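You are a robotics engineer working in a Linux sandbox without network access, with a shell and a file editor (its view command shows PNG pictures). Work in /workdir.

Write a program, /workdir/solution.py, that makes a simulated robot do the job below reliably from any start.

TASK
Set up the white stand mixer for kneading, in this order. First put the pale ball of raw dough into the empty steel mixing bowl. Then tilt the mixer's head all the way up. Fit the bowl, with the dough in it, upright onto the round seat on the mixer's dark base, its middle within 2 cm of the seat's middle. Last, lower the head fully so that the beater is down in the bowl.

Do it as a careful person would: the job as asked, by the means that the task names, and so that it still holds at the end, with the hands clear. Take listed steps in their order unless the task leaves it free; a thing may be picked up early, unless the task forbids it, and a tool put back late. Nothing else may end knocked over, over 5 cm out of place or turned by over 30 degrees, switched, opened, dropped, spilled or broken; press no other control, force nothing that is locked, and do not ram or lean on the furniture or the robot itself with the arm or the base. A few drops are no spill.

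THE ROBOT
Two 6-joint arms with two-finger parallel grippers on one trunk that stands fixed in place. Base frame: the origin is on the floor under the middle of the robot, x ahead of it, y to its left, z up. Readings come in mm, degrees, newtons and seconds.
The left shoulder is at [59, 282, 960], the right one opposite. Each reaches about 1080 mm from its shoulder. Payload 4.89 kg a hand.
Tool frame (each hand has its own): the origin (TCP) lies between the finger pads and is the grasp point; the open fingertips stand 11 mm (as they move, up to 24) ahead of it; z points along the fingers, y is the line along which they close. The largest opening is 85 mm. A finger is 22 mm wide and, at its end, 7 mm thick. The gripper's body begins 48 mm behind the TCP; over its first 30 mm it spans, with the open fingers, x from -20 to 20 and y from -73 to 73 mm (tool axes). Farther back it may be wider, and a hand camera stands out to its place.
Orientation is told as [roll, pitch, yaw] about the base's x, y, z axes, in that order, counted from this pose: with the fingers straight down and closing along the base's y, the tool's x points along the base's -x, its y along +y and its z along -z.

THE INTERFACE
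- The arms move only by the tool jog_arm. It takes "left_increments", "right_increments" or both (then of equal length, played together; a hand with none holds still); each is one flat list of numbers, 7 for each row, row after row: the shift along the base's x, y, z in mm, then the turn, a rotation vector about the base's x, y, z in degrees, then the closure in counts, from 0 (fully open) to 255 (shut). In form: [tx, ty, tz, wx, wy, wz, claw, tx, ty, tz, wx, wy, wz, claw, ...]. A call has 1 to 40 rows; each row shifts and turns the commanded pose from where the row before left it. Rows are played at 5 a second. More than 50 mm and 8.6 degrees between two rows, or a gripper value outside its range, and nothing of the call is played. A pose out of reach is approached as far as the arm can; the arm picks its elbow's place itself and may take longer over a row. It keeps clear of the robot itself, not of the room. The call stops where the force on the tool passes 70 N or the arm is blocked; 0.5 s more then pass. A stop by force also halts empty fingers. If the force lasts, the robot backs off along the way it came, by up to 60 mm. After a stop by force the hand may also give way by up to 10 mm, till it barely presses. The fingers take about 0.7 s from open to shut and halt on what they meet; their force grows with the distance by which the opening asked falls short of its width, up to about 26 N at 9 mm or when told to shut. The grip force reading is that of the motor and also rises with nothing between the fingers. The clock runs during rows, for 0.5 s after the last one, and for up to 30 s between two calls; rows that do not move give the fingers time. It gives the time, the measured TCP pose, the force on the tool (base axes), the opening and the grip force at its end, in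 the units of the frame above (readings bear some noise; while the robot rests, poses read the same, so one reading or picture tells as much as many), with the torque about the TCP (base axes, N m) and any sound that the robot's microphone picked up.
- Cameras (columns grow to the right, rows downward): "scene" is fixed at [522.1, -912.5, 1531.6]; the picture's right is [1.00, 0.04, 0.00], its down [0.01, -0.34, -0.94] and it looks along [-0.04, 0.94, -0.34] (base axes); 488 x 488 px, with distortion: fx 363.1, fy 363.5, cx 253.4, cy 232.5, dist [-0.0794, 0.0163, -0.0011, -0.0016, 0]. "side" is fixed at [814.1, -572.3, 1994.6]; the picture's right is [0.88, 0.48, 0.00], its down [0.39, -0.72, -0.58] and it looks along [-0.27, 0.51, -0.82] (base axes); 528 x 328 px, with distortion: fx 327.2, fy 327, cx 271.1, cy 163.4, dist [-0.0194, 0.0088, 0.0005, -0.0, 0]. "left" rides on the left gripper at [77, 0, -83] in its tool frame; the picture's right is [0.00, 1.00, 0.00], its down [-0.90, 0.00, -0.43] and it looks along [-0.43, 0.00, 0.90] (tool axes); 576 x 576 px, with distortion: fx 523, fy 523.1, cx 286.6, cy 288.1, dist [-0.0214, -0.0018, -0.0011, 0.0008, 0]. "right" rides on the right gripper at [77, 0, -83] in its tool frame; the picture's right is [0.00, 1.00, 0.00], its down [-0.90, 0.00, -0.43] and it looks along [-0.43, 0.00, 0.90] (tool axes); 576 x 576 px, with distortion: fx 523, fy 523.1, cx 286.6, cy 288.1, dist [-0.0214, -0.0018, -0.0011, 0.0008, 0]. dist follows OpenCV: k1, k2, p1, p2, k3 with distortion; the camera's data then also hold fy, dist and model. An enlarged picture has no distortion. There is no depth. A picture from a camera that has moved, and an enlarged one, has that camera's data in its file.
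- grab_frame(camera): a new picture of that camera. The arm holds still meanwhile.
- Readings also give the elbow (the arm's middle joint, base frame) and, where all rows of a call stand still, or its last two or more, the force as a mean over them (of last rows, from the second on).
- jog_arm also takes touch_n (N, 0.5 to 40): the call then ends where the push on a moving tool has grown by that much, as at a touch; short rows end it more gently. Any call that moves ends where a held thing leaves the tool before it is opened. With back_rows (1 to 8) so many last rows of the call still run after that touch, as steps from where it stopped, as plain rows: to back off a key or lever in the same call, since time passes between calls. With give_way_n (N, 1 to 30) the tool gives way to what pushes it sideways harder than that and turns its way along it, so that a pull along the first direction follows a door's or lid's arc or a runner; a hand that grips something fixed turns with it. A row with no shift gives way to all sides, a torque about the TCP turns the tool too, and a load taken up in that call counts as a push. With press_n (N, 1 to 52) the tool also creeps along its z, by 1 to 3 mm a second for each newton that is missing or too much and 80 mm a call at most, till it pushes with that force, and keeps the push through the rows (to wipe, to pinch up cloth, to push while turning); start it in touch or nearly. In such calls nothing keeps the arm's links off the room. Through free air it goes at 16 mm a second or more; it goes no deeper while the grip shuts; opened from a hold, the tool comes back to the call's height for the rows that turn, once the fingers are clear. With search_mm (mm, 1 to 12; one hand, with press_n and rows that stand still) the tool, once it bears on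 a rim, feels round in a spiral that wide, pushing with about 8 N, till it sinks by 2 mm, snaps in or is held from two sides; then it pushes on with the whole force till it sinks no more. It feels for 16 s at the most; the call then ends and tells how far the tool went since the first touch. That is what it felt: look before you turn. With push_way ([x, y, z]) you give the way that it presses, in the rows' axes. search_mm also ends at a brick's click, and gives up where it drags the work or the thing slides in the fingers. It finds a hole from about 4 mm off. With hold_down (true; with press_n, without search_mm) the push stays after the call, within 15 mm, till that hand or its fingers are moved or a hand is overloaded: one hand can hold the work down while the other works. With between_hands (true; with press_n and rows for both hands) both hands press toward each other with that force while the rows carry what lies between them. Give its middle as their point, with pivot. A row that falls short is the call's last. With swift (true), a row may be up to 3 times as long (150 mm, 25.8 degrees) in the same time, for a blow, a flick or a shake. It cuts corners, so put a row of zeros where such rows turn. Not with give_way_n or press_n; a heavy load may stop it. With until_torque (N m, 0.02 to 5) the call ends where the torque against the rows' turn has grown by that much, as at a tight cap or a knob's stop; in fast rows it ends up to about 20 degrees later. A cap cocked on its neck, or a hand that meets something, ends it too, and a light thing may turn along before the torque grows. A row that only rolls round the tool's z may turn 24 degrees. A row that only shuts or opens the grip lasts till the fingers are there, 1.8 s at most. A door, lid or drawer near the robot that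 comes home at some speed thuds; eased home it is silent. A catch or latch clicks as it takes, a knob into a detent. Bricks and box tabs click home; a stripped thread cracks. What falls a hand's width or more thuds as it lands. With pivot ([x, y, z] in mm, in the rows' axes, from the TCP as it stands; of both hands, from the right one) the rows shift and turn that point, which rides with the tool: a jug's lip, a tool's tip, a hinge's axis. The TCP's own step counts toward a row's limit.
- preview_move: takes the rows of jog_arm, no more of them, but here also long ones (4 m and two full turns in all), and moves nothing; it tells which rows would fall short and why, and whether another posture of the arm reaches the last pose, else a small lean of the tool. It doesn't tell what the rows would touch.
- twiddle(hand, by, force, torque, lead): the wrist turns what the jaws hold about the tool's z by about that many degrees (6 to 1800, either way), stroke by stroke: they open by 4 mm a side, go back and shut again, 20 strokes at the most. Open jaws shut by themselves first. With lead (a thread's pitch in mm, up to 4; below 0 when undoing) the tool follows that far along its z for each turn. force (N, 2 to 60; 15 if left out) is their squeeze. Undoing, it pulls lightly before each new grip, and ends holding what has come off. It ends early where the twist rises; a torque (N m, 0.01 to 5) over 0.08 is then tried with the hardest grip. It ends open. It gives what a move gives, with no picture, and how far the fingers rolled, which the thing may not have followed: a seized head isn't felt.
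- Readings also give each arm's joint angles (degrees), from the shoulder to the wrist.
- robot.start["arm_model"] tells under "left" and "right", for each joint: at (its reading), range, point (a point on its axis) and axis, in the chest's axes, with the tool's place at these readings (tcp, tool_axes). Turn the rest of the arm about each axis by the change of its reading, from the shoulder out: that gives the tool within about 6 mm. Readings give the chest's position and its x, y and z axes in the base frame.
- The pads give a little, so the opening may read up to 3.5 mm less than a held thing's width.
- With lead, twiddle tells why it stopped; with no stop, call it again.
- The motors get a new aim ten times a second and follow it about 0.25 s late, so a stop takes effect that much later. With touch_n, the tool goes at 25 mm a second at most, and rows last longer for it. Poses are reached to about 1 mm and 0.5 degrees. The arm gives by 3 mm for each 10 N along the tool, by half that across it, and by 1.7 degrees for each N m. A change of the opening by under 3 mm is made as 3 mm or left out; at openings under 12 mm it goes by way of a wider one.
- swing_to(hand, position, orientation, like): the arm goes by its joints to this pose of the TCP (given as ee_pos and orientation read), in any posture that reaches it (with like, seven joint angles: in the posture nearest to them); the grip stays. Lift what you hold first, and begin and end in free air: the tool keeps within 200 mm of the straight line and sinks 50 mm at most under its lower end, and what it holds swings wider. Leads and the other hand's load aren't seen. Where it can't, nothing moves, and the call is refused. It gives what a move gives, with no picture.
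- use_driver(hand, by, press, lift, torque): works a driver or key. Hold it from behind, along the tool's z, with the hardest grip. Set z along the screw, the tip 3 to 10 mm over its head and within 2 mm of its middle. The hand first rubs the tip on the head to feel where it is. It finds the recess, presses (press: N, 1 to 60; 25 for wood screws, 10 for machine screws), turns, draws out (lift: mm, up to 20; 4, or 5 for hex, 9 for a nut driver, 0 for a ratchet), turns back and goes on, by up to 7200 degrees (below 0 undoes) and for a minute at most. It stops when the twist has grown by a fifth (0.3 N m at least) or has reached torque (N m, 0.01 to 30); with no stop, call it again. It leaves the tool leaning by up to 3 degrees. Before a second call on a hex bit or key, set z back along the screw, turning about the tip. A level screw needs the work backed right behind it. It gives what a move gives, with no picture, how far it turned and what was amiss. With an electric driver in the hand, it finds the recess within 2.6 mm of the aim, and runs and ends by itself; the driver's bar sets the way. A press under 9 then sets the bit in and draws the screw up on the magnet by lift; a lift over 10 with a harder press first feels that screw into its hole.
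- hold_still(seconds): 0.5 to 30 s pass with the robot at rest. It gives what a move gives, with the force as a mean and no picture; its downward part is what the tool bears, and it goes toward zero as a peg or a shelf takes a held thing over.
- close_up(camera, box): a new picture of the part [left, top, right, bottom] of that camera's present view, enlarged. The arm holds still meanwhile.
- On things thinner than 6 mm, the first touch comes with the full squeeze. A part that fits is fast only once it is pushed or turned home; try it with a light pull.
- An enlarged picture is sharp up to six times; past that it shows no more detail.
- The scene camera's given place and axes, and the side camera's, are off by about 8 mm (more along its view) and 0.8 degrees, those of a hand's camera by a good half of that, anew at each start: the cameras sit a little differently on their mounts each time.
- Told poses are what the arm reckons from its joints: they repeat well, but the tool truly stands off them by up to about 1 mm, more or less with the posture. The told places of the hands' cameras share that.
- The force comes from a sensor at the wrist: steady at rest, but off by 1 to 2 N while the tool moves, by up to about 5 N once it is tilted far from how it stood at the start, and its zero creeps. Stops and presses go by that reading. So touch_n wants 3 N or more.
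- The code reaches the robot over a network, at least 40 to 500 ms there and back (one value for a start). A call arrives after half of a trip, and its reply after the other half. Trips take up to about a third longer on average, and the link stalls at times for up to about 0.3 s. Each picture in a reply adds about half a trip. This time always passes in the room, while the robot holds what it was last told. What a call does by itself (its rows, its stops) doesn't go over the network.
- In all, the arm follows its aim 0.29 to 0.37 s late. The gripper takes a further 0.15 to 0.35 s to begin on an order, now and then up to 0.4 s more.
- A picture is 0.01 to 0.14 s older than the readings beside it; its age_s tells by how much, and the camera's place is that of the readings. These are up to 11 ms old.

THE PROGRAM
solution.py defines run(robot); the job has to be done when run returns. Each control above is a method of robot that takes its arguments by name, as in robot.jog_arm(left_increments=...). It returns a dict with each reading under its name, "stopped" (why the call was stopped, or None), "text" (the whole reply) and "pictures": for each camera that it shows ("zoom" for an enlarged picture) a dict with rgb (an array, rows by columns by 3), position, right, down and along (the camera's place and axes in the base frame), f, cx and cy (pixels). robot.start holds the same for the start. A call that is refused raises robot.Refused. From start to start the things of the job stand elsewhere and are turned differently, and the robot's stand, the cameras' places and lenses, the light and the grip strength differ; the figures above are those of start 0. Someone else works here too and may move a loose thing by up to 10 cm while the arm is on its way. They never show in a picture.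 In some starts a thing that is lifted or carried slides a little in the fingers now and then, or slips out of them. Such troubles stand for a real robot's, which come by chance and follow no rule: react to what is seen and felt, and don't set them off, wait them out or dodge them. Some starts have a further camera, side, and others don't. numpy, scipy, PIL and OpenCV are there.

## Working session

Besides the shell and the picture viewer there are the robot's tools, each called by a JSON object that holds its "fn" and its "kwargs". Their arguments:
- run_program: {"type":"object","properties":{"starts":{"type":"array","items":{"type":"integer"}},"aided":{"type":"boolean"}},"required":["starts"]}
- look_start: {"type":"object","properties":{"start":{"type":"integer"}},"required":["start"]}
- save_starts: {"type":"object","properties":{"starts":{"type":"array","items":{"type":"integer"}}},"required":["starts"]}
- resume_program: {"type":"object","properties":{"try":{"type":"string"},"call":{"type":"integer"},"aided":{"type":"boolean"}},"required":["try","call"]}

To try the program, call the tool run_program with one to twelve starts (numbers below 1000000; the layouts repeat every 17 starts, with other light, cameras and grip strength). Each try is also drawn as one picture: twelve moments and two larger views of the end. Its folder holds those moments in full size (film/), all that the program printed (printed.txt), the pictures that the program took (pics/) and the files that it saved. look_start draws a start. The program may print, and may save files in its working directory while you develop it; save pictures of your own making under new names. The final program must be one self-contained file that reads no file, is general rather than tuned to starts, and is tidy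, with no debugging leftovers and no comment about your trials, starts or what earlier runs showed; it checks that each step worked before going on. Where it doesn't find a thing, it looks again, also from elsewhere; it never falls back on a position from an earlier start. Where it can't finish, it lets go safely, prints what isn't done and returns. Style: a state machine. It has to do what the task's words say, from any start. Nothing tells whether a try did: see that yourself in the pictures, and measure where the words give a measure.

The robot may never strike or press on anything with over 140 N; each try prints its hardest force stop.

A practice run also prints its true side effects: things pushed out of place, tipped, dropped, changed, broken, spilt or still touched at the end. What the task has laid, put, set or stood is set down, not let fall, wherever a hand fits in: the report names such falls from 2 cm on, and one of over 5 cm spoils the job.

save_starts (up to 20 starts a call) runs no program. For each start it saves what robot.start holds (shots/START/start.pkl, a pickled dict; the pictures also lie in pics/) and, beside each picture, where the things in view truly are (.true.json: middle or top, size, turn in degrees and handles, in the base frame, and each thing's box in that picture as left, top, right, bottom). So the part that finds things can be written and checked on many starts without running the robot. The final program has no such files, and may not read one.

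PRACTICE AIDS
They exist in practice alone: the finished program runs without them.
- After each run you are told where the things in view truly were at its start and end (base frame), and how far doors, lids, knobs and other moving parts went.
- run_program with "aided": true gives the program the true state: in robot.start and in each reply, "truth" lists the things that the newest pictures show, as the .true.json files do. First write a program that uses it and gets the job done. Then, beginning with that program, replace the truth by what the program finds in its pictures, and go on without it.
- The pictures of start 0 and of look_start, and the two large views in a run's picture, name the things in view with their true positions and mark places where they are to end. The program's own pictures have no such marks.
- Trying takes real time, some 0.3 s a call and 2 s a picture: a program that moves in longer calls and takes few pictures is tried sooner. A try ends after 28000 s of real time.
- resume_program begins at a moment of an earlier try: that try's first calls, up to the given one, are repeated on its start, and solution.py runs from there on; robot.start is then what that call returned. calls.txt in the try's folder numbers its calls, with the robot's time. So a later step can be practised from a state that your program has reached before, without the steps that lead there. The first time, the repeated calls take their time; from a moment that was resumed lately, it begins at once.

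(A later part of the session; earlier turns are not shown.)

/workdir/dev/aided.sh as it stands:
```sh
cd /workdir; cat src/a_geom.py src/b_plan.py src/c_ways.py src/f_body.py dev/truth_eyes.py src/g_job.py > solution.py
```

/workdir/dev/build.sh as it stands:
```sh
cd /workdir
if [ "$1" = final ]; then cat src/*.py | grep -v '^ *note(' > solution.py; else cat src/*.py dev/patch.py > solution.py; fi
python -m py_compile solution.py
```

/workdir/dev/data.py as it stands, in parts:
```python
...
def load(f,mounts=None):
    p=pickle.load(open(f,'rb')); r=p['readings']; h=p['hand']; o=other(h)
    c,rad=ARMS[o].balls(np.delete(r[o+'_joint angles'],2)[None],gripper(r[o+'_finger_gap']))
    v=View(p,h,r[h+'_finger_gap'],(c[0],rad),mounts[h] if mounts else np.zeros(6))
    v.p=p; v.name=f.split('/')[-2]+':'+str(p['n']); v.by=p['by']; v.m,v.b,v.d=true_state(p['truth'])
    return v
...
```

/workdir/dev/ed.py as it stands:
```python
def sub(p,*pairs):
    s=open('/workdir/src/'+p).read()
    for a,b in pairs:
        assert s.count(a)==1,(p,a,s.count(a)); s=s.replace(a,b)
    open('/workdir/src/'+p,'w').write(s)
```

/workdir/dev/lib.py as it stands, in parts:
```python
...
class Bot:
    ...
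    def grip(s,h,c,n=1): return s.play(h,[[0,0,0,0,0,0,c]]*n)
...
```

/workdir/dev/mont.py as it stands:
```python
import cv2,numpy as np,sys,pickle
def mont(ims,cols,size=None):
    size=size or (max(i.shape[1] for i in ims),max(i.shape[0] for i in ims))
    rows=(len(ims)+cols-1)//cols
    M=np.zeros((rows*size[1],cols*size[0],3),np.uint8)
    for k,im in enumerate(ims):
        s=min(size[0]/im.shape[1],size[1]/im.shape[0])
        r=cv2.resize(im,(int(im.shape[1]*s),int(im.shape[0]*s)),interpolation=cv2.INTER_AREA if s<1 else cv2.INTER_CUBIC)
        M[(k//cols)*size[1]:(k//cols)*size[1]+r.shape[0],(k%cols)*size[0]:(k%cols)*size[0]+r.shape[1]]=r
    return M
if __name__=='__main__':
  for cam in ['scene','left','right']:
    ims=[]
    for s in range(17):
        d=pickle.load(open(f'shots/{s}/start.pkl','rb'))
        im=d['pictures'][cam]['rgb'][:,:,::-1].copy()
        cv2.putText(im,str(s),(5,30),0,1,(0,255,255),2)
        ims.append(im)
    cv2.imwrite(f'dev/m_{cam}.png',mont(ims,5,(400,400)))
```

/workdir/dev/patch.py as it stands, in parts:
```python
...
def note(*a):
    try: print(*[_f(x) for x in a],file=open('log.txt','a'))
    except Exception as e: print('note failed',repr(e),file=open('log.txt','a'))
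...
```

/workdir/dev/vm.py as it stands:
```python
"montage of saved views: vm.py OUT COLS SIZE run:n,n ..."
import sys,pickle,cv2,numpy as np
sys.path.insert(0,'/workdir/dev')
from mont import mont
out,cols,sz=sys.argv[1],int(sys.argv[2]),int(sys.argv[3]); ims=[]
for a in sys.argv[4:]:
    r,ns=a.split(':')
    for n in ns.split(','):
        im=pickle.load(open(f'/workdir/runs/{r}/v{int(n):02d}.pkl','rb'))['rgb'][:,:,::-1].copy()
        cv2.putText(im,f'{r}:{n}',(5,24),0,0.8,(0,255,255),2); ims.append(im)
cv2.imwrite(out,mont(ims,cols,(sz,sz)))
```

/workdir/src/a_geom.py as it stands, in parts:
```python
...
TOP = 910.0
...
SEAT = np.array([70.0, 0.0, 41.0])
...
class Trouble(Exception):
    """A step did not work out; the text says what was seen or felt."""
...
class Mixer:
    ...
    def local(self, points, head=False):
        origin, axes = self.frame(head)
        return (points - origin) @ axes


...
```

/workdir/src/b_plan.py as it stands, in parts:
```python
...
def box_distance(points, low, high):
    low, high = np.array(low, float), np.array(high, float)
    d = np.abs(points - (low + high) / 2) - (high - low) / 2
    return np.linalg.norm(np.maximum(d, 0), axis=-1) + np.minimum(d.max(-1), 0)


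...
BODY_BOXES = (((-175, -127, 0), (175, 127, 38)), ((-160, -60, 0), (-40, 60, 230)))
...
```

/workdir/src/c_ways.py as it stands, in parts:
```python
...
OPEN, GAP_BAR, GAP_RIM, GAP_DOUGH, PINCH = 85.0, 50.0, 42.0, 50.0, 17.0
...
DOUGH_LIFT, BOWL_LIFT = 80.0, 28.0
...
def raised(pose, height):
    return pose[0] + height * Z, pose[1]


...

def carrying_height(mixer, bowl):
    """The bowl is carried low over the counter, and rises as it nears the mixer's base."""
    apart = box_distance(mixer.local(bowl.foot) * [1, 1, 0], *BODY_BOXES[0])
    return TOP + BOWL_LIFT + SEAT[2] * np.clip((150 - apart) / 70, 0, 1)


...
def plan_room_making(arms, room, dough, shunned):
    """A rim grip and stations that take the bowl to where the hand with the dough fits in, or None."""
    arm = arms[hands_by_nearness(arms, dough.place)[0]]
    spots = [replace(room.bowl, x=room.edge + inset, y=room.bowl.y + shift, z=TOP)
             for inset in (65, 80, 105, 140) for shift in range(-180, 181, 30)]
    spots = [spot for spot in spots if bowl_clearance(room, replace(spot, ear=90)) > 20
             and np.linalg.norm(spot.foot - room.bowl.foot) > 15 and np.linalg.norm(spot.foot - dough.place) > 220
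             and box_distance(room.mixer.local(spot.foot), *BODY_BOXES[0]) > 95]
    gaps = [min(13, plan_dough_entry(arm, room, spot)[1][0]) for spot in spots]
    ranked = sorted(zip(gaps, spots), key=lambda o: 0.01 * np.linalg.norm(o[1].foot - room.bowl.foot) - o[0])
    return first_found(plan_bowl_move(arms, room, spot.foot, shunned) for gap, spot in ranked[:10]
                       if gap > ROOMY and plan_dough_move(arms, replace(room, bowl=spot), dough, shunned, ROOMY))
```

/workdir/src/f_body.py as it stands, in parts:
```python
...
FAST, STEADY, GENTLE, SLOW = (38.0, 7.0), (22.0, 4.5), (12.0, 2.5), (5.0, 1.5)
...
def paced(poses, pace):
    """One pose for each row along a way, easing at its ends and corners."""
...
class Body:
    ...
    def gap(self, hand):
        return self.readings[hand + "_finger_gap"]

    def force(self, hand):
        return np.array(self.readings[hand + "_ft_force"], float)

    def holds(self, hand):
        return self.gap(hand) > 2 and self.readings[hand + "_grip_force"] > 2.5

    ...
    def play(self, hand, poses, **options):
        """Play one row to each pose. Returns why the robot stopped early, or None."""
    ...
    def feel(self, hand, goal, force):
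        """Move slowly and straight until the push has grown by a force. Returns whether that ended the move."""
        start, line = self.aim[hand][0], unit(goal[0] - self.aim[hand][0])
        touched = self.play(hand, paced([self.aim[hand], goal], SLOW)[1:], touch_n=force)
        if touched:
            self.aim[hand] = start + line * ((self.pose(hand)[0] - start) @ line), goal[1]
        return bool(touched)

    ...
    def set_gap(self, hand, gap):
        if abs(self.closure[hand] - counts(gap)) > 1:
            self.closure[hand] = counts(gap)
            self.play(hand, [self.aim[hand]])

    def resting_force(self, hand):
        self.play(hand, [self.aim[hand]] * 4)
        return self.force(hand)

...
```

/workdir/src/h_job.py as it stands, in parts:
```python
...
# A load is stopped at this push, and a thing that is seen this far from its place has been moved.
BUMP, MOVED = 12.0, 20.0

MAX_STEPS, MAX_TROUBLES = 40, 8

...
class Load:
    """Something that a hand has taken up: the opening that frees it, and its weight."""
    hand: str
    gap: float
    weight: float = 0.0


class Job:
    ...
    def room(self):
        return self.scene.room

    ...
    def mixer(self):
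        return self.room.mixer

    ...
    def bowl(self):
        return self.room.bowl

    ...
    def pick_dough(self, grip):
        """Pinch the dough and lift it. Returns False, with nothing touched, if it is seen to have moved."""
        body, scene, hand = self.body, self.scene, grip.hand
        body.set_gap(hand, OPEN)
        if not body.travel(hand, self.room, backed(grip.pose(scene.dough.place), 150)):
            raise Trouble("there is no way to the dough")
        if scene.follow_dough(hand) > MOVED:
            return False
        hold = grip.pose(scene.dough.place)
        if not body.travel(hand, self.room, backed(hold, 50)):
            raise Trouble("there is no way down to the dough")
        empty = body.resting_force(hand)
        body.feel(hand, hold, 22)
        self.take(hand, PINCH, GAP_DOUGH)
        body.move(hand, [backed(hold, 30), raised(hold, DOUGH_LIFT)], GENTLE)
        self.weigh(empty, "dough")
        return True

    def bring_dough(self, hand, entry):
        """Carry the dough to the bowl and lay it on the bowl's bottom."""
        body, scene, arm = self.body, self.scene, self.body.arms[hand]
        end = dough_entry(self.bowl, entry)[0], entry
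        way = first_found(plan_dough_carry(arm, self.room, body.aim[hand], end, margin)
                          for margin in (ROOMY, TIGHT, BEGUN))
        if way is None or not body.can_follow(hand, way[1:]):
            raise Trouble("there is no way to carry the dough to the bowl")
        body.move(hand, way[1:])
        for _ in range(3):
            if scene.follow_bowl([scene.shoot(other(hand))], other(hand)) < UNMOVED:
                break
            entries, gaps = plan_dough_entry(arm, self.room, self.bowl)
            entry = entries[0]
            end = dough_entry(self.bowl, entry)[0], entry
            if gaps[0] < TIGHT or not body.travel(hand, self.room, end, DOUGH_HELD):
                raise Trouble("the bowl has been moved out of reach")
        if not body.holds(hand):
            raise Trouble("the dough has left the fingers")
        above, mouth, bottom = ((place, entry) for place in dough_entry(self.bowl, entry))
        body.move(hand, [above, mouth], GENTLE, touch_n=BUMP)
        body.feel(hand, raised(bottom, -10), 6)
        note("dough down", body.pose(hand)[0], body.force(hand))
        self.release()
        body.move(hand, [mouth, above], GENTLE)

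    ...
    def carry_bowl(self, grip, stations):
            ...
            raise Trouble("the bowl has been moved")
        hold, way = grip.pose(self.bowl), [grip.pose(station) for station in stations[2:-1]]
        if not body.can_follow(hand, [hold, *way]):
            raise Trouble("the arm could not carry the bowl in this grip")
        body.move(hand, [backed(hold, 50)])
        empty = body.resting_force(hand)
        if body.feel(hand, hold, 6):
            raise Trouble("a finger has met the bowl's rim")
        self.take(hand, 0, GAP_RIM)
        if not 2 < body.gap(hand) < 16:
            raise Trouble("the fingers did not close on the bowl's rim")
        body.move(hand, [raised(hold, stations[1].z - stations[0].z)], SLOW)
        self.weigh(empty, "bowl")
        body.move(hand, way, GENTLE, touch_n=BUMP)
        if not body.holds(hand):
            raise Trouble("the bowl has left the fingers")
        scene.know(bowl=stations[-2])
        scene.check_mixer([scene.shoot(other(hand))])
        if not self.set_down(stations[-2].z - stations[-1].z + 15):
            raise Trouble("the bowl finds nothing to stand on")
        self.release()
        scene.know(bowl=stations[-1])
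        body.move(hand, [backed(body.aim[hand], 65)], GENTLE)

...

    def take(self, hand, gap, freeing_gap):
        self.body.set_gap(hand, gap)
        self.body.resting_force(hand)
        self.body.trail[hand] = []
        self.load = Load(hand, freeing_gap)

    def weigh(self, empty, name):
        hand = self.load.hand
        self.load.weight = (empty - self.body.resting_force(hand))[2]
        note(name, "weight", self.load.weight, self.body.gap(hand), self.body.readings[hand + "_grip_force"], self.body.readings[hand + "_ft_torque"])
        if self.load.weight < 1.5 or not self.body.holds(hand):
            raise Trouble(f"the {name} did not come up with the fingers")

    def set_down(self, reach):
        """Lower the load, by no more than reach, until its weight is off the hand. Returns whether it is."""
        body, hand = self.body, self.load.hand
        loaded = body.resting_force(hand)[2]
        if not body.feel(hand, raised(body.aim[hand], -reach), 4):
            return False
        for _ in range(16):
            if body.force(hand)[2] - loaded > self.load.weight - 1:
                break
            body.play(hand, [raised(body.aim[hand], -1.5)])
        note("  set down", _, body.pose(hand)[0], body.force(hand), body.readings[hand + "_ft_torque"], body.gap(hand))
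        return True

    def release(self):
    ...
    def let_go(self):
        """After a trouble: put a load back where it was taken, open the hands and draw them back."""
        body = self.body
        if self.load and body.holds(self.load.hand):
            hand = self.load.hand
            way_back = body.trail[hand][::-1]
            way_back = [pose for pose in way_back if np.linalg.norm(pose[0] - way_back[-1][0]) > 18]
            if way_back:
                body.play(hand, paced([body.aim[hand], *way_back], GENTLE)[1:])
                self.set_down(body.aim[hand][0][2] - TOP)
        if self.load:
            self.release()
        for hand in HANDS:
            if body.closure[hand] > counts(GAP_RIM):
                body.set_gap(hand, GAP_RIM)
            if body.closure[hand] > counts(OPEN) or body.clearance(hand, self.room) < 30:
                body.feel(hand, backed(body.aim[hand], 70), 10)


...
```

```bash
cd /workdir; export OMP_NUM_THREADS=1; cat > /tmp/e.py <<'E'
import sys; sys.path.insert(0,'/workdir/dev')
from ed import sub
sub('h_job.py',
('MAX_STEPS, MAX_TROUBLES = 40, 8','MAX_STEPS, MAX_TROUBLES = 60, 10'),
('''    """Something that a hand has taken up: the opening that frees it, and its weight."""
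    hand: str
    gap: float
''','''    """Something that a hand has taken up: the opening that frees it, tool poses over firm ground, its weight."""
    hand: str
    gap: float
    rests: list
'''),
('self.take(hand, PINCH, GAP_DOUGH)','self.take(PINCH, Load(hand, GAP_DOUGH, [hold]))'),
('''        body.feel(hand, raised(bottom, -10), 6)
        note("dough down", body.pose(hand)[0], body.force(hand))
''','''        self.set_down(raised(bottom, -10))
        note("dough down", body.pose(hand)[0], body.force(hand))
        if body.holds(hand) and body.pose(hand)[0][2] > bottom[0][2] + 45:
            raise Trouble("the dough does not get down to the bowl's bottom")
'''),
('''        self.take(hand, 0, GAP_RIM)
''','''        rests = [grip.pose(station) for station in stations if stands_firm(self.room, station)]
        self.take(0, Load(hand, GAP_RIM, [hold, *rests]))
'''),
('''        if not self.set_down(stations[-2].z - stations[-1].z + 15):''','''        if not self.set_down(raised(grip.pose(stations[-1]), -15)):'''),
('''    def take(self, hand, gap, freeing_gap):
        self.body.set_gap(hand, gap)
        self.body.resting_force(hand)
        self.body.trail[hand] = []
        self.load = Load(hand, freeing_gap)
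''','''    def take(self, gap, load):
        self.load = load
        self.body.set_gap(load.hand, gap)
        self.body.trail[load.hand] = []
        self.body.resting_force(load.hand)
'''),
('''    def set_down(self, reach):
        """Lower the load, by no more than reach, until its weight is off the hand. Returns whether it is."""
        body, hand = self.body, self.load.hand
        loaded = body.resting_force(hand)[2]
        if not body.feel(hand, raised(body.aim[hand], -reach), 4):
            return False
        for _ in range(16):
            if body.force(hand)[2] - loaded > self.load.weight - 1:
                break
            body.play(hand, [raised(body.aim[hand], -1.5)])
        note("  set down", _, body.pose(hand)[0], body.force(hand), body.readings[hand + "_ft_torque"], body.gap(hand))
        return True
''','''    def set_down(self, lowest):
        """Lower the load towards a pose until its weight is off the hand. Returns whether it is."""
        body, hand = self.body, self.load.hand
        relieved = body.resting_force(hand)[2] + self.load.weight - 1
        for _ in range(3):
            if body.aim[hand][0][2] < lowest[0][2] + 1 or not body.feel(hand, lowest, 4):
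                break
            for _ in range(12):
                if body.force(hand)[2] > relieved or not body.holds(hand):
                    note("  set down", _, body.pose(hand)[0], body.force(hand), body.readings[hand + "_ft_torque"], body.gap(hand))
                    return True
                body.play(hand, [raised(body.aim[hand], -1.5)])
        return False

    def put_back(self):
        """Take the load back along its way until it is over firm ground, and set it down there."""
        body, hand = self.body, self.load.hand
        way_back = []
        for pose in reversed(body.trail[hand]):
            way_back.append(pose)
            if any(np.linalg.norm((pose[0] - rest[0])[:2]) < 12 for rest in self.load.rests):
                break
        if len(way_back) > 1:
            body.play(hand, paced([body.aim[hand], *way_back], GENTLE)[1:])
        self.set_down(raised(body.aim[hand], self.load.rests[0][0][2] - body.aim[hand][0][2] - SEAT[2] - 10))
'''),
('''        """After a trouble: put a load back where it was taken, open the hands and draw them back."""
        body = self.body
        if self.load and body.holds(self.load.hand):
            hand = self.load.hand
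            way_back = body.trail[hand][::-1]
            way_back = [pose for pose in way_back if np.linalg.norm(pose[0] - way_back[-1][0]) > 18]
            if way_back:
                body.play(hand, paced([body.aim[hand], *way_back], GENTLE)[1:])
                self.set_down(body.aim[hand][0][2] - TOP)
''','''        """After a trouble: set a load down, open the hands and draw them back."""
        body = self.body
        if self.load and self.load.weight > LEAST_WEIGHT and body.holds(self.load.hand):
            self.put_back()
'''),
('if self.load.weight < 1.5 or not','if self.load.weight < LEAST_WEIGHT or not'),
('''BUMP, MOVED = 12.0, 20.0
''','''BUMP, MOVED = 12.0, 20.0
LEAST_WEIGHT = 1.5
'''))
sub('c_ways.py',
('''def carrying_height(mixer, bowl):
    """The bowl is carried low over the counter, and rises as it nears the mixer's base."""
    apart = box_distance(mixer.local(bowl.foot) * [1, 1, 0], *BODY_BOXES[0])
    return TOP + BOWL_LIFT + SEAT[2] * np.clip((150 - apart) / 70, 0, 1)
''','''def beside_base(mixer, bowl):
    """How far the bowl's middle is from the outline of the mixer's base; below 0 within it."""
    return box_distance(mixer.local(bowl.foot), (-175, -127, -999), (175, 127, 999))


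def stands_firm(room, bowl):
    """Whether the bowl, let down from there, comes to stand wholly on the counter or wholly on the base."""
    return bowl.x > room.edge + 60 and not -70 < beside_base(room.mixer, bowl) < 95


def carrying_height(mixer, bowl):
    """The bowl is carried low over the counter, and rises as it nears the mixer's base."""
    return TOP + BOWL_LIFT + SEAT[2] * np.clip((150 - beside_base(mixer, bowl)) / 70, 0, 1)
'''),
('''             and box_distance(room.mixer.local(spot.foot), *BODY_BOXES[0]) > 95]''','''             and stands_firm(room, spot)]'''))
E
python /tmp/e.py; python dev/vm.py /tmp/a.png 4 330 014_start70:24,25,26,27 014_start74:24,25,26,27; python - <<'E'
import pickle
for r in('70','74'):
    p=pickle.load(open(f'/workdir/runs/014_start{r}/v27.pkl','rb')); print(p['truth']['mixer bowl'],p['truth'].get('mixer bowl_top'))
E
```

```text
{'name': 'mixer bowl', 'centre': [745.0, 16.0, 989.0], 'size': [237.0, 200.0, 150.0], 'yaw': 122.0, 'tilt': 44, 'foot_top_z': [851.0, 1127.0], 'handles': [[670.0, 102.0, 992.0]]} {'name': 'mixer bowl', 'top': [798.0, 20.0, 942.0], 'size': [66.0, 66.0], 'yaw': 122.0}
{'name': 'mixer bowl', 'centre': [647.0, 59.0, 981.0], 'size': [237.0, 200.0, 150.0], 'yaw': -144.0, 'tilt': 43, 'foot_top_z': [823.0, 1140.0], 'handles': [[570.0, -10.0, 932.0]]} {'name': 'mixer bowl', 'top': [642.0, 236.0, 916.0], 'size': [66.0, 66.0], 'yaw': 0.0}
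```

View /tmp/a.png

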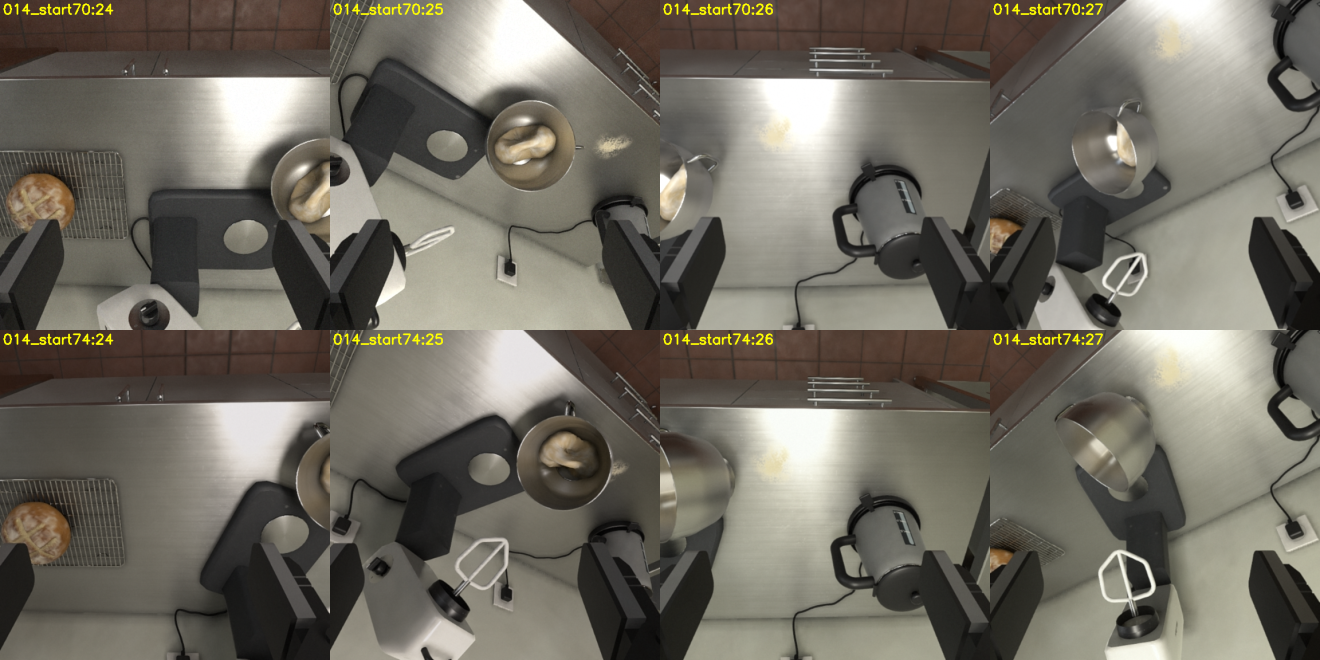

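```bash
cd /workdir; sh dev/build.sh
```

```text
(no output)
```

{"fn": "run_program", "kwargs": {"starts": [60043,111111,222222,333333,444444,555555,666666,777777,888888,999999], "aided": true}}

```text
start 60043: the program ran to its end; ended at 426 s after 256 calls; force stops 0; side effects: none; picture: runs/018_start60043/film.png
truly, at the start (base frame, mm): ball of dough middle [680.0, -400.0, 929.0]; mixer bowl top [755.0, 153.0, 916.0], turned 0.0 degrees; stand mixer head middle [781.0, -105.0, 1196.0], turned to -0.0 degrees (shut 0.0, open 50.0); mixer bowl middle [773.0, 153.0, 985.0], turned 0.0 degrees; stand mixer middle [770.0, -104.0, 1022.0], turned -94.0 degrees; kettle lid middle [819.0, 435.0, 1125.0], turned to -0.0 degrees (shut 0.0, open 82.0); kettle switch middle [721.0, 383.0, 948.0], turned to 0.0 degrees (shut 0.0, open 14.0); kettle middle [818.0, 407.0, 1024.0], turned -90.0 degrees
truly, at the end (base frame, mm): ball of dough middle [710.0, -117.0, 984.0]; mixer bowl top [704.0, -103.0, 957.0], turned -68.0 degrees; stand mixer head middle [781.0, -105.0, 1196.0], turned to 0.4 degrees (shut 0.0, open 50.0); mixer bowl middle [711.0, -120.0, 1026.0], turned -68.0 degrees; stand mixer middle [770.0, -104.0, 1022.0], turned -94.0 degrees
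truly, parts that move: stand mixer head turns from 0 (shut) to 50 (open) degrees: -0 at the start, -0 to 50 on the way, 0.4 at the end; kettle lid turns from 0 (shut) to 82 (open) degrees: -0 at the start, -0 to -0 on the way, -0 at the end; kettle switch turns from 0 (shut) to 14 (open) degrees: 0 at the start, 0 to 0 on the way, 0 at the end; stand mixer beater turns from 0 (shut) to 180 (open) degrees: 0 at the start, -12.5 to 0.1 on the way, -12.4 at the end; stand mixer speed dial turns from 0 (shut) to 120 (open) degrees: 0 at the start, 0 to 0 on the way, 0 at the end; top oven counter drawer slides from 0 (shut) to 475 (open) mm: 0 at the start, 0 to 0 on the way, 0 at the end; second oven counter drawer slides from 0 (shut) to 475 (open) mm: 0 at the start, 0 to 0 on the way, 0 at the end
Done: the dough is in the bowl, the bowl on its seat and the head down.

start 111111: the program ran to its end; ended at 417 s after 263 calls; force stops 0; side effects: none; picture: runs/018_start111111/film.png
truly, at the start (base frame, mm): ball of dough middle [680.0, -400.0, 929.0]; mixer bowl top [755.0, 153.0, 916.0], turned 0.0 degrees; stand mixer head middle [781.0, -105.0, 1196.0], turned to -0.0 degrees (shut 0.0, open 50.0); mixer bowl middle [773.0, 153.0, 985.0], turned 0.0 degrees; stand mixer middle [770.0, -104.0, 1022.0], turned -94.0 degrees; stand mixer beater middle [700.0, -99.0, 1041.0], turned to 0.0 degrees (shut 0.0, open 180.0); kettle lid middle [819.0, 435.0, 1125.0], turned to -0.0 degrees (shut 0.0, open 82.0); kettle switch middle [721.0, 383.0, 948.0], turned to 0.0 degrees (shut 0.0, open 14.0); kettle middle [818.0, 407.0, 1024.0], turned -90.0 degrees
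truly, at the end (base frame, mm): ball of dough middle [709.0, -110.0, 983.0]; mixer bowl top [705.0, -99.0, 957.0], turned -67.0 degrees; stand mixer head middle [781.0, -105.0, 1196.0], turned to 0.3 degrees (shut 0.0, open 50.0); mixer bowl middle [712.0, -116.0, 1026.0], turned -67.0 degrees; stand mixer middle [770.0, -104.0, 1022.0], turned -94.0 degrees
truly, parts that move: stand mixer head turns from 0 (shut) to 50 (open) degrees: -0 at the start, -0 to 50 on the way, 0.3 at the end; stand mixer beater turns from 0 (shut) to 180 (open) degrees: 0 at the start, -3.1 to 8.2 on the way, -2.9 at the end; kettle lid turns from 0 (shut) to 82 (open) degrees: -0 at the start, -0 to -0 on the way, -0 at the end; kettle switch turns from 0 (shut) to 14 (open) degrees: 0 at the start, 0 to 0 on the way, 0 at the end; stand mixer speed dial turns from 0 (shut) to 120 (open) degrees: 0 at the start, 0 to 0 on the way, 0 at the end; top oven counter drawer slides from 0 (shut) to 475 (open) mm: 0 at the start, 0 to 0 on the way, 0 at the end; second oven counter drawer slides from 0 (shut) to 475 (open) mm: 0 at the start, 0 to 0 on the way, 0 at the end
Done: the dough is in the bowl, the bowl on its seat and the head down.

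start 222222: the program ran to its end; ended at 421 s after 218 calls; force stops 0; side effects: none; picture: runs/018_start222222/film.png
truly, at the start (base frame, mm): ball of dough middle [730.0, -400.0, 929.0]; mixer bowl top [812.0, 83.0, 916.0], turned 0.0 degrees; stand mixer head middle [947.0, -174.0, 1196.0], turned to -0.0 degrees (shut 0.0, open 50.0); mixer bowl middle [830.0, 83.0, 985.0], turned 0.0 degrees; stand mixer middle [937.0, -174.0, 1022.0], turned -92.0 degrees; kettle switch middle [771.0, 383.0, 948.0], turned to 0.0 degrees (shut 0.0, open 14.0); kettle lid middle [869.0, 435.0, 1125.0], turned to -0.0 degrees (shut 0.0, open 82.0); stand mixer beater middle [867.0, -172.0, 1041.0], turned to -0.0 degrees (shut 0.0, open 180.0); kettle middle [868.0, 407.0, 1024.0], turned -90.0 degrees
truly, at the end (base frame, mm): ball of dough middle [880.0, -190.0, 987.0]; mixer bowl top [861.0, -174.0, 957.0], turned -60.0 degrees; stand mixer head middle [947.0, -174.0, 1197.0], turned to 0.3 degrees (shut 0.0, open 50.0); mixer bowl middle [870.0, -189.0, 1026.0], turned -60.0 degrees; stand mixer middle [936.0, -174.0, 1022.0], turned -92.0 degrees
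truly, parts that move: stand mixer head turns from 0 (shut) to 50 (open) degrees: -0 at the start, -0 to 50 on the way, 0.3 at the end; kettle switch turns from 0 (shut) to 14 (open) degrees: 0 at the start, 0 to 0 on the way, 0 at the end; kettle lid turns from 0 (shut) to 82 (open) degrees: -0 at the start, -0 to -0 on the way, -0 at the end; stand mixer beater turns from 0 (shut) to 180 (open) degrees: -0 at the start, -63.2 to 0.1 on the way, -62.4 at the end; stand mixer speed dial turns from 0 (shut) to 120 (open) degrees: 0 at the start, 0 to 0 on the way, 0 at the end; top oven counter drawer slides from 0 (shut) to 475 (open) mm: 0 at the start, 0 to 0 on the way, 0 at the end; second oven counter drawer slides from 0 (shut) to 475 (open) mm: 0 at the start, 0 to 0 on the way, 0 at the end
Done: the dough is in the bowl, the bowl on its seat and the head down.

start 333333: the program ran to its end; ended at 414 s after 257 calls; force stops 0; side effects: none; picture: runs/018_start333333/film.png
truly, at the start (base frame, mm): ball of dough middle [680.0, -350.0, 929.0]; mixer bowl top [633.0, 223.0, 916.0], turned 0.0 degrees; stand mixer head middle [694.0, -62.0, 1196.0], turned to -0.0 degrees (shut 0.0, open 50.0); mixer bowl middle [651.0, 223.0, 985.0], turned 0.0 degrees; stand mixer middle [683.0, -62.0, 1022.0], turned -90.0 degrees; stand mixer speed dial middle [768.0, -134.0, 1198.0], turned to 0.0 degrees (shut 0.0, open 120.0); stand mixer beater middle [613.0, -62.0, 1041.0], turned to 0.0 degrees (shut 0.0, open 180.0); kettle switch middle [721.0, 433.0, 948.0], turned to 0.0 degrees (shut 0.0, open 14.0); kettle lid middle [819.0, 485.0, 1125.0], turned to -0.0 degrees (shut 0.0, open 82.0); kettle middle [818.0, 457.0, 1024.0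], turned -90.0 degrees
truly, at the end (base frame, mm): ball of dough middle [636.0, -80.0, 988.0]; stand mixer head middle [695.0, -62.0, 1197.0], turned to 0.8 degrees (shut 0.0, open 50.0); mixer bowl middle [627.0, -74.0, 1026.0], turned -58.0 degrees; stand mixer middle [683.0, -62.0, 1022.0], turned -90.0 degrees
truly, parts that move: stand mixer head turns from 0 (shut) to 50 (open) degrees: -0 at the start, -0 to 50 on the way, 0.8 at the end; stand mixer speed dial turns from 0 (shut) to 120 (open) degrees: 0 at the start, 0 to 0 on the way, 0 at the end; stand mixer beater turns from 0 (shut) to 180 (open) degrees: 0 at the start, -51.1 to 0.1 on the way, -50.9 at the end; kettle switch turns from 0 (shut) to 14 (open) degrees: 0 at the start, 0 to 0 on the way, 0 at the end; kettle lid turns from 0 (shut) to 82 (open) degrees: -0 at the start, -0 to -0 on the way, -0 at the end; top oven counter drawer slides from 0 (shut) to 475 (open) mm: 0 at the start, 0 to 0 on the way, 0 at the end; second oven counter drawer slides from 0 (shut) to 475 (open) mm: 0 at the start, 0 to 0 on the way, 0 at the end
make_room: a finger has met the bowl's rim
Done: the dough is in the bowl, the bowl on its seat and the head down.

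start 444444: the program ran to its end; ended at 374 s after 224 calls; force stops 0; side effects: none; picture: runs/018_start444444/film.png
truly, at the start (base frame, mm): ball of dough middle [680.0, -450.0, 929.0]; stand mixer head middle [925.0, -266.0, 1196.0], turned to -0.0 degrees (shut 0.0, open 50.0); mixer bowl middle [722.0, 111.0, 985.0], turned 0.0 degrees; stand mixer middle [923.0, -277.0, 1022.0], turned -11.0 degrees; kettle lid middle [819.0, 385.0, 1125.0], turned to -0.0 degrees (shut 0.0, open 82.0); kettle switch middle [721.0, 333.0, 948.0], turned to 0.0 degrees (shut 0.0, open 14.0); kettle middle [818.0, 357.0, 1024.0], turned -90.0 degrees; kettle base middle [818.0, 388.0, 921.0], turned -90.0 degrees
truly, at the end (base frame, mm): ball of dough middle [921.0, -337.0, 983.0]; stand mixer head middle [925.0, -266.0, 1197.0], turned to 0.5 degrees (shut 0.0, open 50.0); mixer bowl middle [927.0, -352.0, 1026.0], turned -15.0 degrees; stand mixer middle [923.0, -277.0, 1022.0], turned -11.0 degrees
truly, parts that move: stand mixer head turns from 0 (shut) to 50 (open) degrees: -0 at the start, -0 to 50 on the way, 0.5 at the end; kettle lid turns from 0 (shut) to 82 (open) degrees: -0 at the start, -0 to -0 on the way, -0 at the end; kettle switch turns from 0 (shut) to 14 (open) degrees: 0 at the start, 0 to 0 on the way, 0 at the end; stand mixer beater turns from 0 (shut) to 180 (open) degrees: 0 at the start, -29.1 to 0.1 on the way, -29.1 at the end; stand mixer speed dial turns from 0 (shut) to 120 (open) degrees: 0 at the start, 0 to 0 on the way, 0 at the end; top oven counter drawer slides from 0 (shut) to 475 (open) mm: 0 at the start, 0 to 0 on the way, 0 at the end; second oven counter drawer slides from 0 (shut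) to 475 (open) mm: 0 at the start, 0 to 0 on the way, 0 at the end
Done: the dough is in the bowl, the bowl on its seat and the head down.

start 555555: the program ran to its end; ended at 335 s after 213 calls; force stops 0; side effects: none; picture: runs/018_start555555/film.png
truly, at the start (base frame, mm): ball of dough middle [730.0, -400.0, 929.0]; mixer bowl top [729.0, 161.0, 916.0], turned 0.0 degrees; stand mixer head middle [993.0, -97.0, 1196.0], turned to -0.0 degrees (shut 0.0, open 50.0); mixer bowl middle [747.0, 161.0, 985.0], turned 0.0 degrees; stand mixer middle [982.0, -97.0, 1022.0], turned -93.0 degrees; kettle switch middle [771.0, 383.0, 948.0], turned to 0.0 degrees (shut 0.0, open 14.0); kettle lid middle [869.0, 435.0, 1125.0], turned to -0.0 degrees (shut 0.0, open 82.0); kettle middle [868.0, 407.0, 1024.0], turned -90.0 degrees
truly, at the end (base frame, mm): ball of dough middle [907.0, -100.0, 986.0]; mixer bowl top [888.0, -92.0, 957.0], turned -61.0 degrees; stand mixer head middle [969.0, -93.0, 1196.0], turned to 0.3 degrees (shut 0.0, open 50.0); mixer bowl middle [896.0, -108.0, 1026.0], turned -61.0 degrees; stand mixer middle [958.0, -93.0, 1022.0], turned -90.0 degrees; kettle lid middle [869.0, 435.0, 1125.0], turned to -0.0 degrees (shut 0.0, open 82.0)
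truly, parts that move: stand mixer head turns from 0 (shut) to 50 (open) degrees: -0 at the start, -0 to 50 on the way, 0.3 at the end; kettle switch turns from 0 (shut) to 14 (open) degrees: 0 at the start, 0 to 0 on the way, 0 at the end; kettle lid turns from 0 (shut) to 82 (open) degrees: -0 at the start, -0 to -0 on the way, -0 at the end; stand mixer beater turns from 0 (shut) to 180 (open) degrees: 0 at the start, 0 to 24 on the way, 14.5 at the end; stand mixer speed dial turns from 0 (shut) to 120 (open) degrees: 0 at the start, 0 to 0 on the way, 0 at the end; top oven counter drawer slides from 0 (shut) to 475 (open) mm: 0 at the start, 0 to 0 on the way, 0 at the end; second oven counter drawer slides from 0 (shut) to 475 (open) mm: 0 at the start, 0 to 0 on the way, 0 at the end
Done: the dough is in the bowl, the bowl on its seat and the head down.

start 666666: the program ran to its end; ended at 333 s after 221 calls; force stops 0; side effects: none; picture: runs/018_start666666/film.png
truly, at the start (base frame, mm): ball of dough middle [680.0, -350.0, 929.0]; mixer bowl top [661.0, 234.0, 916.0], turned 0.0 degrees; stand mixer head middle [751.0, -57.0, 1196.0], turned to -0.0 degrees (shut 0.0, open 50.0); mixer bowl middle [679.0, 234.0, 985.0], turned 0.0 degrees; stand mixer middle [741.0, -60.0, 1022.0], turned -75.0 degrees; stand mixer beater middle [674.0, -79.0, 1041.0], turned to 0.0 degrees (shut 0.0, open 180.0); stand mixer speed dial middle [842.0, -108.0, 1198.0], turned to 0.0 degrees (shut 0.0, open 120.0); kettle switch middle [721.0, 433.0, 948.0], turned to 0.0 degrees (shut 0.0, open 14.0); kettle lid middle [819.0, 485.0, 1125.0], turned to -0.0 degrees (shut 0.0, open 82.0); kettle middle [818.0, 457.0, 1024.0], turned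 -90.0 degrees
truly, at the end (base frame, mm): ball of dough middle [699.0, -85.0, 987.0]; stand mixer head middle [751.0, -57.0, 1196.0], turned to 0.1 degrees (shut 0.0, open 50.0); mixer bowl middle [690.0, -85.0, 1026.0], turned -41.0 degrees; stand mixer middle [741.0, -60.0, 1022.0], turned -75.0 degrees
truly, parts that move: stand mixer head turns from 0 (shut) to 50 (open) degrees: -0 at the start, -0 to 50 on the way, 0.1 at the end; stand mixer beater turns from 0 (shut) to 180 (open) degrees: 0 at the start, -54.6 to 0.1 on the way, -54.5 at the end; stand mixer speed dial turns from 0 (shut) to 120 (open) degrees: 0 at the start, 0 to 0 on the way, 0 at the end; kettle switch turns from 0 (shut) to 14 (open) degrees: 0 at the start, 0 to 0 on the way, 0 at the end; kettle lid turns from 0 (shut) to 82 (open) degrees: -0 at the start, -0 to -0 on the way, -0 at the end; top oven counter drawer slides from 0 (shut) to 475 (open) mm: 0 at the start, 0 to 0 on the way, 0 at the end; second oven counter drawer slides from 0 (shut) to 475 (open) mm: 0 at the start, 0 to 0 on the way, 0 at the end
Done: the dough is in the bowl, the bowl on its seat and the head down.

start 777777: the program ran to its end; ended at 392 s after 216 calls; force stops 0; side effects: none; picture: runs/018_start777777/film.png
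truly, at the start (base frame, mm): ball of dough middle [680.0, -400.0, 929.0]; mixer bowl top [626.0, 170.0, 916.0], turned 0.0 degrees; stand mixer head middle [948.0, -111.0, 1196.0], turned to -0.0 degrees (shut 0.0, open 50.0); mixer bowl middle [644.0, 170.0, 985.0], turned 0.0 degrees; stand mixer middle [937.0, -112.0, 1022.0], turned -87.0 degrees; kettle lid middle [819.0, 435.0, 1125.0], turned to -0.0 degrees (shut 0.0, open 82.0); kettle switch middle [721.0, 383.0, 948.0], turned to 0.0 degrees (shut 0.0, open 14.0); kettle middle [818.0, 407.0, 1024.0], turned -90.0 degrees
truly, at the end (base frame, mm): ball of dough middle [849.0, -127.0, 984.0]; mixer bowl top [839.0, -119.0, 957.0], turned -63.0 degrees; stand mixer head middle [919.0, -116.0, 1196.0], turned to 0.4 degrees (shut 0.0, open 50.0); mixer bowl middle [847.0, -135.0, 1026.0], turned -63.0 degrees; stand mixer middle [908.0, -117.0, 1022.0], turned -90.0 degrees; kettle lid middle [819.0, 435.0, 1125.0], turned to -0.0 degrees (shut 0.0, open 82.0)
truly, parts that move: stand mixer head turns from 0 (shut) to 50 (open) degrees: -0 at the start, -0 to 50 on the way, 0.4 at the end; kettle lid turns from 0 (shut) to 82 (open) degrees: -0 at the start, -0 to -0 on the way, -0 at the end; kettle switch turns from 0 (shut) to 14 (open) degrees: 0 at the start, 0 to 0 on the way, 0 at the end; stand mixer beater turns from 0 (shut) to 180 (open) degrees: 0 at the start, -5.5 to 4.6 on the way, -5.3 at the end; stand mixer speed dial turns from 0 (shut) to 120 (open) degrees: 0 at the start, 0 to 0 on the way, 0 at the end; top oven counter drawer slides from 0 (shut) to 475 (open) mm: 0 at the start, 0 to 0 on the way, 0 at the end; second oven counter drawer slides from 0 (shut) to 475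 (open) mm: 0 at the start, 0 to 0 on the way, 0 at the end
Done: the dough is in the bowl, the bowl on its seat and the head down.

start 888888: the program ran to its end; ended at 368 s after 223 calls; force stops 0; side effects: none; picture: runs/018_start888888/film.png
truly, at the start (base frame, mm): ball of dough middle [680.0, -450.0, 929.0]; stand mixer head middle [827.0, -206.0, 1196.0], turned to -0.0 degrees (shut 0.0, open 50.0); mixer bowl middle [761.0, 125.0, 985.0], turned 0.0 degrees; stand mixer middle [817.0, -201.0, 1022.0], turned -116.0 degrees; stand mixer beater middle [754.0, -170.0, 1041.0], turned to 0.0 degrees (shut 0.0, open 180.0); kettle lid middle [819.0, 385.0, 1125.0], turned to -0.0 degrees (shut 0.0, open 82.0); stand mixer speed dial middle [861.0, -304.0, 1198.0], turned to 0.0 degrees (shut 0.0, open 120.0); kettle switch middle [721.0, 333.0, 948.0], turned to 0.0 degrees (shut 0.0, open 14.0); kettle middle [818.0, 357.0, 1024.0], turned -90.0 degrees; kettle base middle [818.0, 388.0, 921.0], turned -90.0 degrees
truly, at the end (base frame, mm): ball of dough middle [776.0, -160.0, 988.0]; mixer bowl top [751.0, -165.0, 957.0], turned 31.0 degrees; stand mixer head middle [827.0, -206.0, 1196.0], turned to 0.3 degrees (shut 0.0, open 50.0); mixer bowl middle [767.0, -156.0, 1026.0], turned 31.0 degrees; stand mixer middle [817.0, -201.0, 1022.0], turned -116.0 degrees
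truly, parts that move: stand mixer head turns from 0 (shut) to 50 (open) degrees: -0 at the start, -0 to 50 on the way, 0.3 at the end; stand mixer beater turns from 0 (shut) to 180 (open) degrees: 0 at the start, 0 to 68 on the way, 63.1 at the end; kettle lid turns from 0 (shut) to 82 (open) degrees: -0 at the start, -0 to -0 on the way, -0 at the end; stand mixer speed dial turns from 0 (shut) to 120 (open) degrees: 0 at the start, 0 to 0 on the way, 0 at the end; kettle switch turns from 0 (shut) to 14 (open) degrees: 0 at the start, 0 to 0 on the way, 0 at the end; top oven counter drawer slides from 0 (shut) to 475 (open) mm: 0 at the start, 0 to 0 on the way, 0 at the end; second oven counter drawer slides from 0 (shut) to 475 (open) mm: 0 at the start, 0 to 0 on the way, 0 at the end
Done: the dough is in the bowl, the bowl on its seat and the head down.

start 999999: the program ran to its end; ended at 347 s after 208 calls; force stops 0; side effects: none; picture: runs/018_start999999/film.png
truly, at the start (base frame, mm): ball of dough middle [680.0, -350.0, 929.0]; mixer bowl top [626.0, 204.0, 916.0], turned 0.0 degrees; stand mixer head middle [960.0, 9.0, 1196.0], turned to -0.0 degrees (shut 0.0, open 50.0); mixer bowl middle [644.0, 204.0, 985.0], turned 0.0 degrees; stand mixer middle [958.0, 20.0, 1022.0], turned -172.0 degrees; stand mixer speed dial middle [898.0, -74.0, 1198.0], turned to 0.0 degrees (shut 0.0, open 120.0)
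truly, at the end (base frame, mm): ball of dough middle [953.0, 80.0, 984.0]; mixer bowl top [944.0, 83.0, 957.0], turned -2.0 degrees; stand mixer head middle [960.0, 9.0, 1197.0], turned to 0.5 degrees (shut 0.0, open 50.0); mixer bowl middle [962.0, 82.0, 1026.0], turned -2.0 degrees; stand mixer middle [958.0, 20.0, 1022.0], turned -172.0 degrees; kettle lid middle [819.0, 485.0, 1125.0], turned to -0.0 degrees (shut 0.0, open 82.0); stand mixer speed dial middle [898.0, -75.0, 1198.0], turned to 0.0 degrees (shut 0.0, open 120.0); kettle middle [818.0, 457.0, 1024.0], turned -90.0 degrees
truly, parts that move: stand mixer head turns from 0 (shut) to 50 (open) degrees: -0 at the start, -0 to 50 on the way, 0.5 at the end; stand mixer speed dial turns from 0 (shut) to 120 (open) degrees: 0 at the start, 0 to 0 on the way, 0 at the end; kettle switch turns from 0 (shut) to 14 (open) degrees: 0 at the start, 0 to 0 on the way, 0 at the end; kettle lid turns from 0 (shut) to 82 (open) degrees: -0 at the start, -0 to -0 on the way, -0 at the end; stand mixer beater turns from 0 (shut) to 180 (open) degrees: 0 at the start, 0 to 12.7 on the way, 9.1 at the end; top oven counter drawer slides from 0 (shut) to 475 (open) mm: 0 at the start, 0 to 0 on the way, 0 at the end; second oven counter drawer slides from 0 (shut) to 475 (open) mm: 0 at the start, 0 to 0 on the way, 0 at the end
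Done: the dough is in the bowl, the bowl on its seat and the head down.
```

```bash
cd /workdir; python dev/sum.py 018 | cut -c1-200; grep -h 'set down' runs/018*/log.txt | sed -e 's/ \+/ /g' -e 's/\[ /[/g' | awk '{printf "%s:%s%s ",$3,$6,$9}'
```

```text
== 018_start111111 survey put_do make_r survey put_do raise_ seat_b lower_
   ear 0T/-1.8 -3T/13.7 -3T/13.6 | dough 4.4 18.7 8.6 977.2] | bowl 7.0 2.9 10.1 7.2 | off [8.4 0.4] [-5.3 0.2] | fb 1 2 5 3 | chk 2.9 0
== 018_start222222 survey put_do raise_ seat_b lower_
   ear 0T/13.9 0T/13.7 | dough 4.3 18.4 7.9 973.] | bowl 10.4 5.3 | off [6.8 -0.] [4.7 1.8] | fb 2 1 10 | chk 5.4 0
== 018_start333333 survey put_do make_r survey put_do raise_ seat_b lower_
   TROUBLE a finger has met the bowl's rim 59.3
   MISS 3.9 [322.8 -300.1 1402.2] [321.4 -302.5 1399.4] [-1.3 0.5 -0.2] [-40.9, -33.2, 0.0, 74.5, 39.6, 58.0, -59.0]
   ear 0F/-0.3 0T/-0.7 0T/13.1 0T/13.6 | dough 3.0 18.9 11.5 980.1] | bowl 10.2 6.1 | off [-3.8 -3.8] [-5.1 -4.] | fb 12 1 4 3 | chk 2.3 0
== 018_start444444 survey put_do raise_ seat_b lower_
   ear 0T/13.3 0T/13.4 | dough 4.0 18.5 8.4 974.3] | bowl 10.3 6.8 | off [5.7 -3.4] [-0.4 -0.6] | fb 1 1 5 | chk 2.9 0
== 018_start555555 survey put_do raise_ seat_b lower_
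   ear 0T/12.0 0T/12.1 | dough 3.8 18.3 8.5 977.1] | bowl 10.5 6.9 | off [6.5 0.1] [-0.5 -0.5] | fb 2 2 5 | chk 1.9 0
== 018_start60043 survey put_do make_r survey put_do raise_ seat_b lower_
   ear 0T/-1.7 -3T/13.5 -3T/13.8 | dough 3.3 18.4 9.8 980.8] | bowl 6.8 2.8 9.3 7.2 | off [8.6 2.6] [-5.4 3.4] | fb 1 1 1 1 | chk 3.3 0
== 018_start666666 survey put_do raise_ seat_b lower_
   ear 0T/14.4 0T/14.8 | dough 4.4 19.9 10.8 976.4] | bowl 9.9 7.7 | off [-3.4 -5.1] [-5.8 -4.6] | fb 3 1 3 | chk 3.0 0
== 018_start777777 survey put_do raise_ seat_b lower_
   ear 0T/12.0 0T/13.6 | dough 3.7 20.4 8.8 978.8] | bowl 10.3 6.8 | off [9.2 2.5] [-1.4 2.3] | fb 1 1 3 | chk 2.4 0
== 018_start888888 survey put_do raise_ seat_b lower_
   MISS 3.8 [462.9 -422.8 1399.8] [460. -425.3 1399.3] [0.4 0.4 0.7] [-41.4, -13.7, 0.0, 66.9, 50.7, 57.4, -59.8]
   ear 0T/12.4 0T/12.3 | dough 4.2 18.4 9.2 972.3] | bowl 10.6 5.1 | off [7.2 -1.7] [4.6 -2.2] | fb 2 2 1 | chk 2.1 0
== 018_start999999 survey put_do raise_ seat_b lower_
   STOP stopped in row 4 (right hand): the held thing left the tool; the commanded pose is now the measured one [628.8 204.7 1060.2] [628. 204.1 1060.] [-0.3 -0.7 0.8] 15.7
   ear 0T/11.7 0T/11.9 | dough 3.3 17.9 8.9 1003.7] | bowl 10.2 6.1 | off [0.1 9.] [-7.2 5.3] | fb 1 2 7 | chk 2.2 0
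2:1034.1]2.1] 6:977.2]0.1] 3:1079.3]-0.4] 7:973.0.2 3:1076.9]1.3] 4:980.1]-0.7] 4:1076.6]2. 5:974.3]0.7] 6:1081.6]-0.8] 5:977.1]-0.6] 5:1078.3]0.9] 2:1034.3]2.3] 2:980.8]-1.3] 4:1079.6]-1.3] 8:976.4]0.8] 7:1078.1]-0.4] 4:978.8]-0.7] 6:1078.5]-0.2] 6:972.3]1.2] 3:1077.0.4 0:1003.7]2.6] 3:1078.7]1.1] 
```

```bash
cd /workdir; export OMP_NUM_THREADS=1; sed -e 's/ \+/ /g' runs/018_start333333/log.txt | sed -n 4,20p | cut -c1-210; echo; sed -e 's/ \+/ /g' runs/018_start999999/log.txt | sed -n 4,18p | cut -c1-210; grep -n '' runs/018_start999999/calls.txt | sed -n 26,42p | tr '\n' ';'; python dev/vm.py /tmp/a.png 4 330 018_start333333:5,6,9,10 018_start999999:5,6,7,8
```

```text
STATE put_dough 12.1
STATE make_room 12.1
settled err m[-0.5 1. -0.1 0. ] b[-0.5 0.6 0. 0. ] 
ear 0.0 False yellow -0.3
settled err m[-0.5 1. -0.1 0. ] b[0.3 0.4 0. 0. ] 
ear 0.0 True yellow -0.7
RimGrip(hand='left', flip=1, around=75, lean=0) [592.5 253.4 910. 0. ]
check mixer [-0.9 -2.3 -0.1 -0. ]
follow bowl err m[-0.5 1. -0.1 0. ] b[ -1. -11.9 0. 0. ] [ -1.3 -12.3 0. ]
STOP stopped in row 11 (left hand): the force on the tool changed [ 657.7 306.2 1040.3] [ 657. 305.8 1036. ] [-0.8 -0.2 1.8] 42.4
TROUBLE a finger has met the bowl's rim 59.3
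STATE survey 63.1
 moved mixer bowl [651.0, 223.0, 985.0] [643.0, 274.0, 985.0] 1.0 0 shot 11
settled err m[-0.4 1.1 -0.1 0.1] b[-2.3 1.5 0. -1. ] 
survey err m[-0.4 1.1 -0.1 0.1] b[-2.3 1.5 0. -1. ] dough [-2.2 2.2 0. ] 111x126 c0.41 r0.05 True False
STATE put_dough 78.8
DoughGrip(hand='right', yaw=-165, lean=0, towards=0)

STATE put_dough 12.1
DoughGrip(hand='right', yaw=150, lean=0, towards=0)
follow dough dough [-4.1 1.5 0. ] 110x113 c0.36 r0.06 True [-2. 1.7 0. ]
dough weight 3.3 17.9 8.9 [0.01, 0.03, -0.03]
 moved ball of dough [680.0, -350.0, 929.0] [636.0, 207.0, 1111.0] None None shot 6
follow bowl err m[ 2.2 -1. -0.2 -0.1] b[2.3 0.1 0. 0. ] [ 0.7 -0. 0. ]
STOP stopped in row 4 (right hand): the held thing left the tool; the commanded pose is now the measured one [ 628.8 204.7 1060.2] [ 628. 204.1 1060. ] [-0.3 -0.7 0.8] 15.7
STOP stopped in row 14 (right hand): the force on the tool change [ 632.6 207.2 1003.7] [633.7 207.4 972. ] [ 0.4 -0.6 2.6] 16.0
 set down 0 [ 632.6 207.2 1003.7] [ 0.4 -0.6 2.6] [0.08, 0.12, 0.02] 16.0
dough down [ 632.6 207.2 1003.7] [ 0.4 -0.6 2.6]
 moved ball of dough [636.0, 207.0, 1111.0] [633.0, 208.0, 948.0] None None shot 7
settled err m[ 2.2 -1. -0.2 -0.1] b[ 0.7 -0.4 0. 0. ] 
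ear 0.0 True yellow 11.7
STATE raise_head 74.8
settled err m[ 1.1 -0.8 -0.1 0. ] b[ 0.7 -0.4 0. 0. ] 
26:26 40.9 s preview_move;27:27 48.3 s jog_arm;28:28 48.5 s grab_frame;29:29 52.7 s jog_arm;30:30 54.2 s jog_arm;31:31 57.7 s jog_arm;32:32 59.3 s jog_arm;33:33 62.5 s jog_arm;34:34 64.0 s jog_arm;35:35 64.2 s preview_move;36:36 71.0 s jog_arm;37:37 71.1 s grab_frame;38:38 71.4 s preview_move;39:39 74.8 s jog_arm;40:40 75.0 s grab_frame;41:41 75.5 s preview_move;42:42 78.3 s jog_arm;
```

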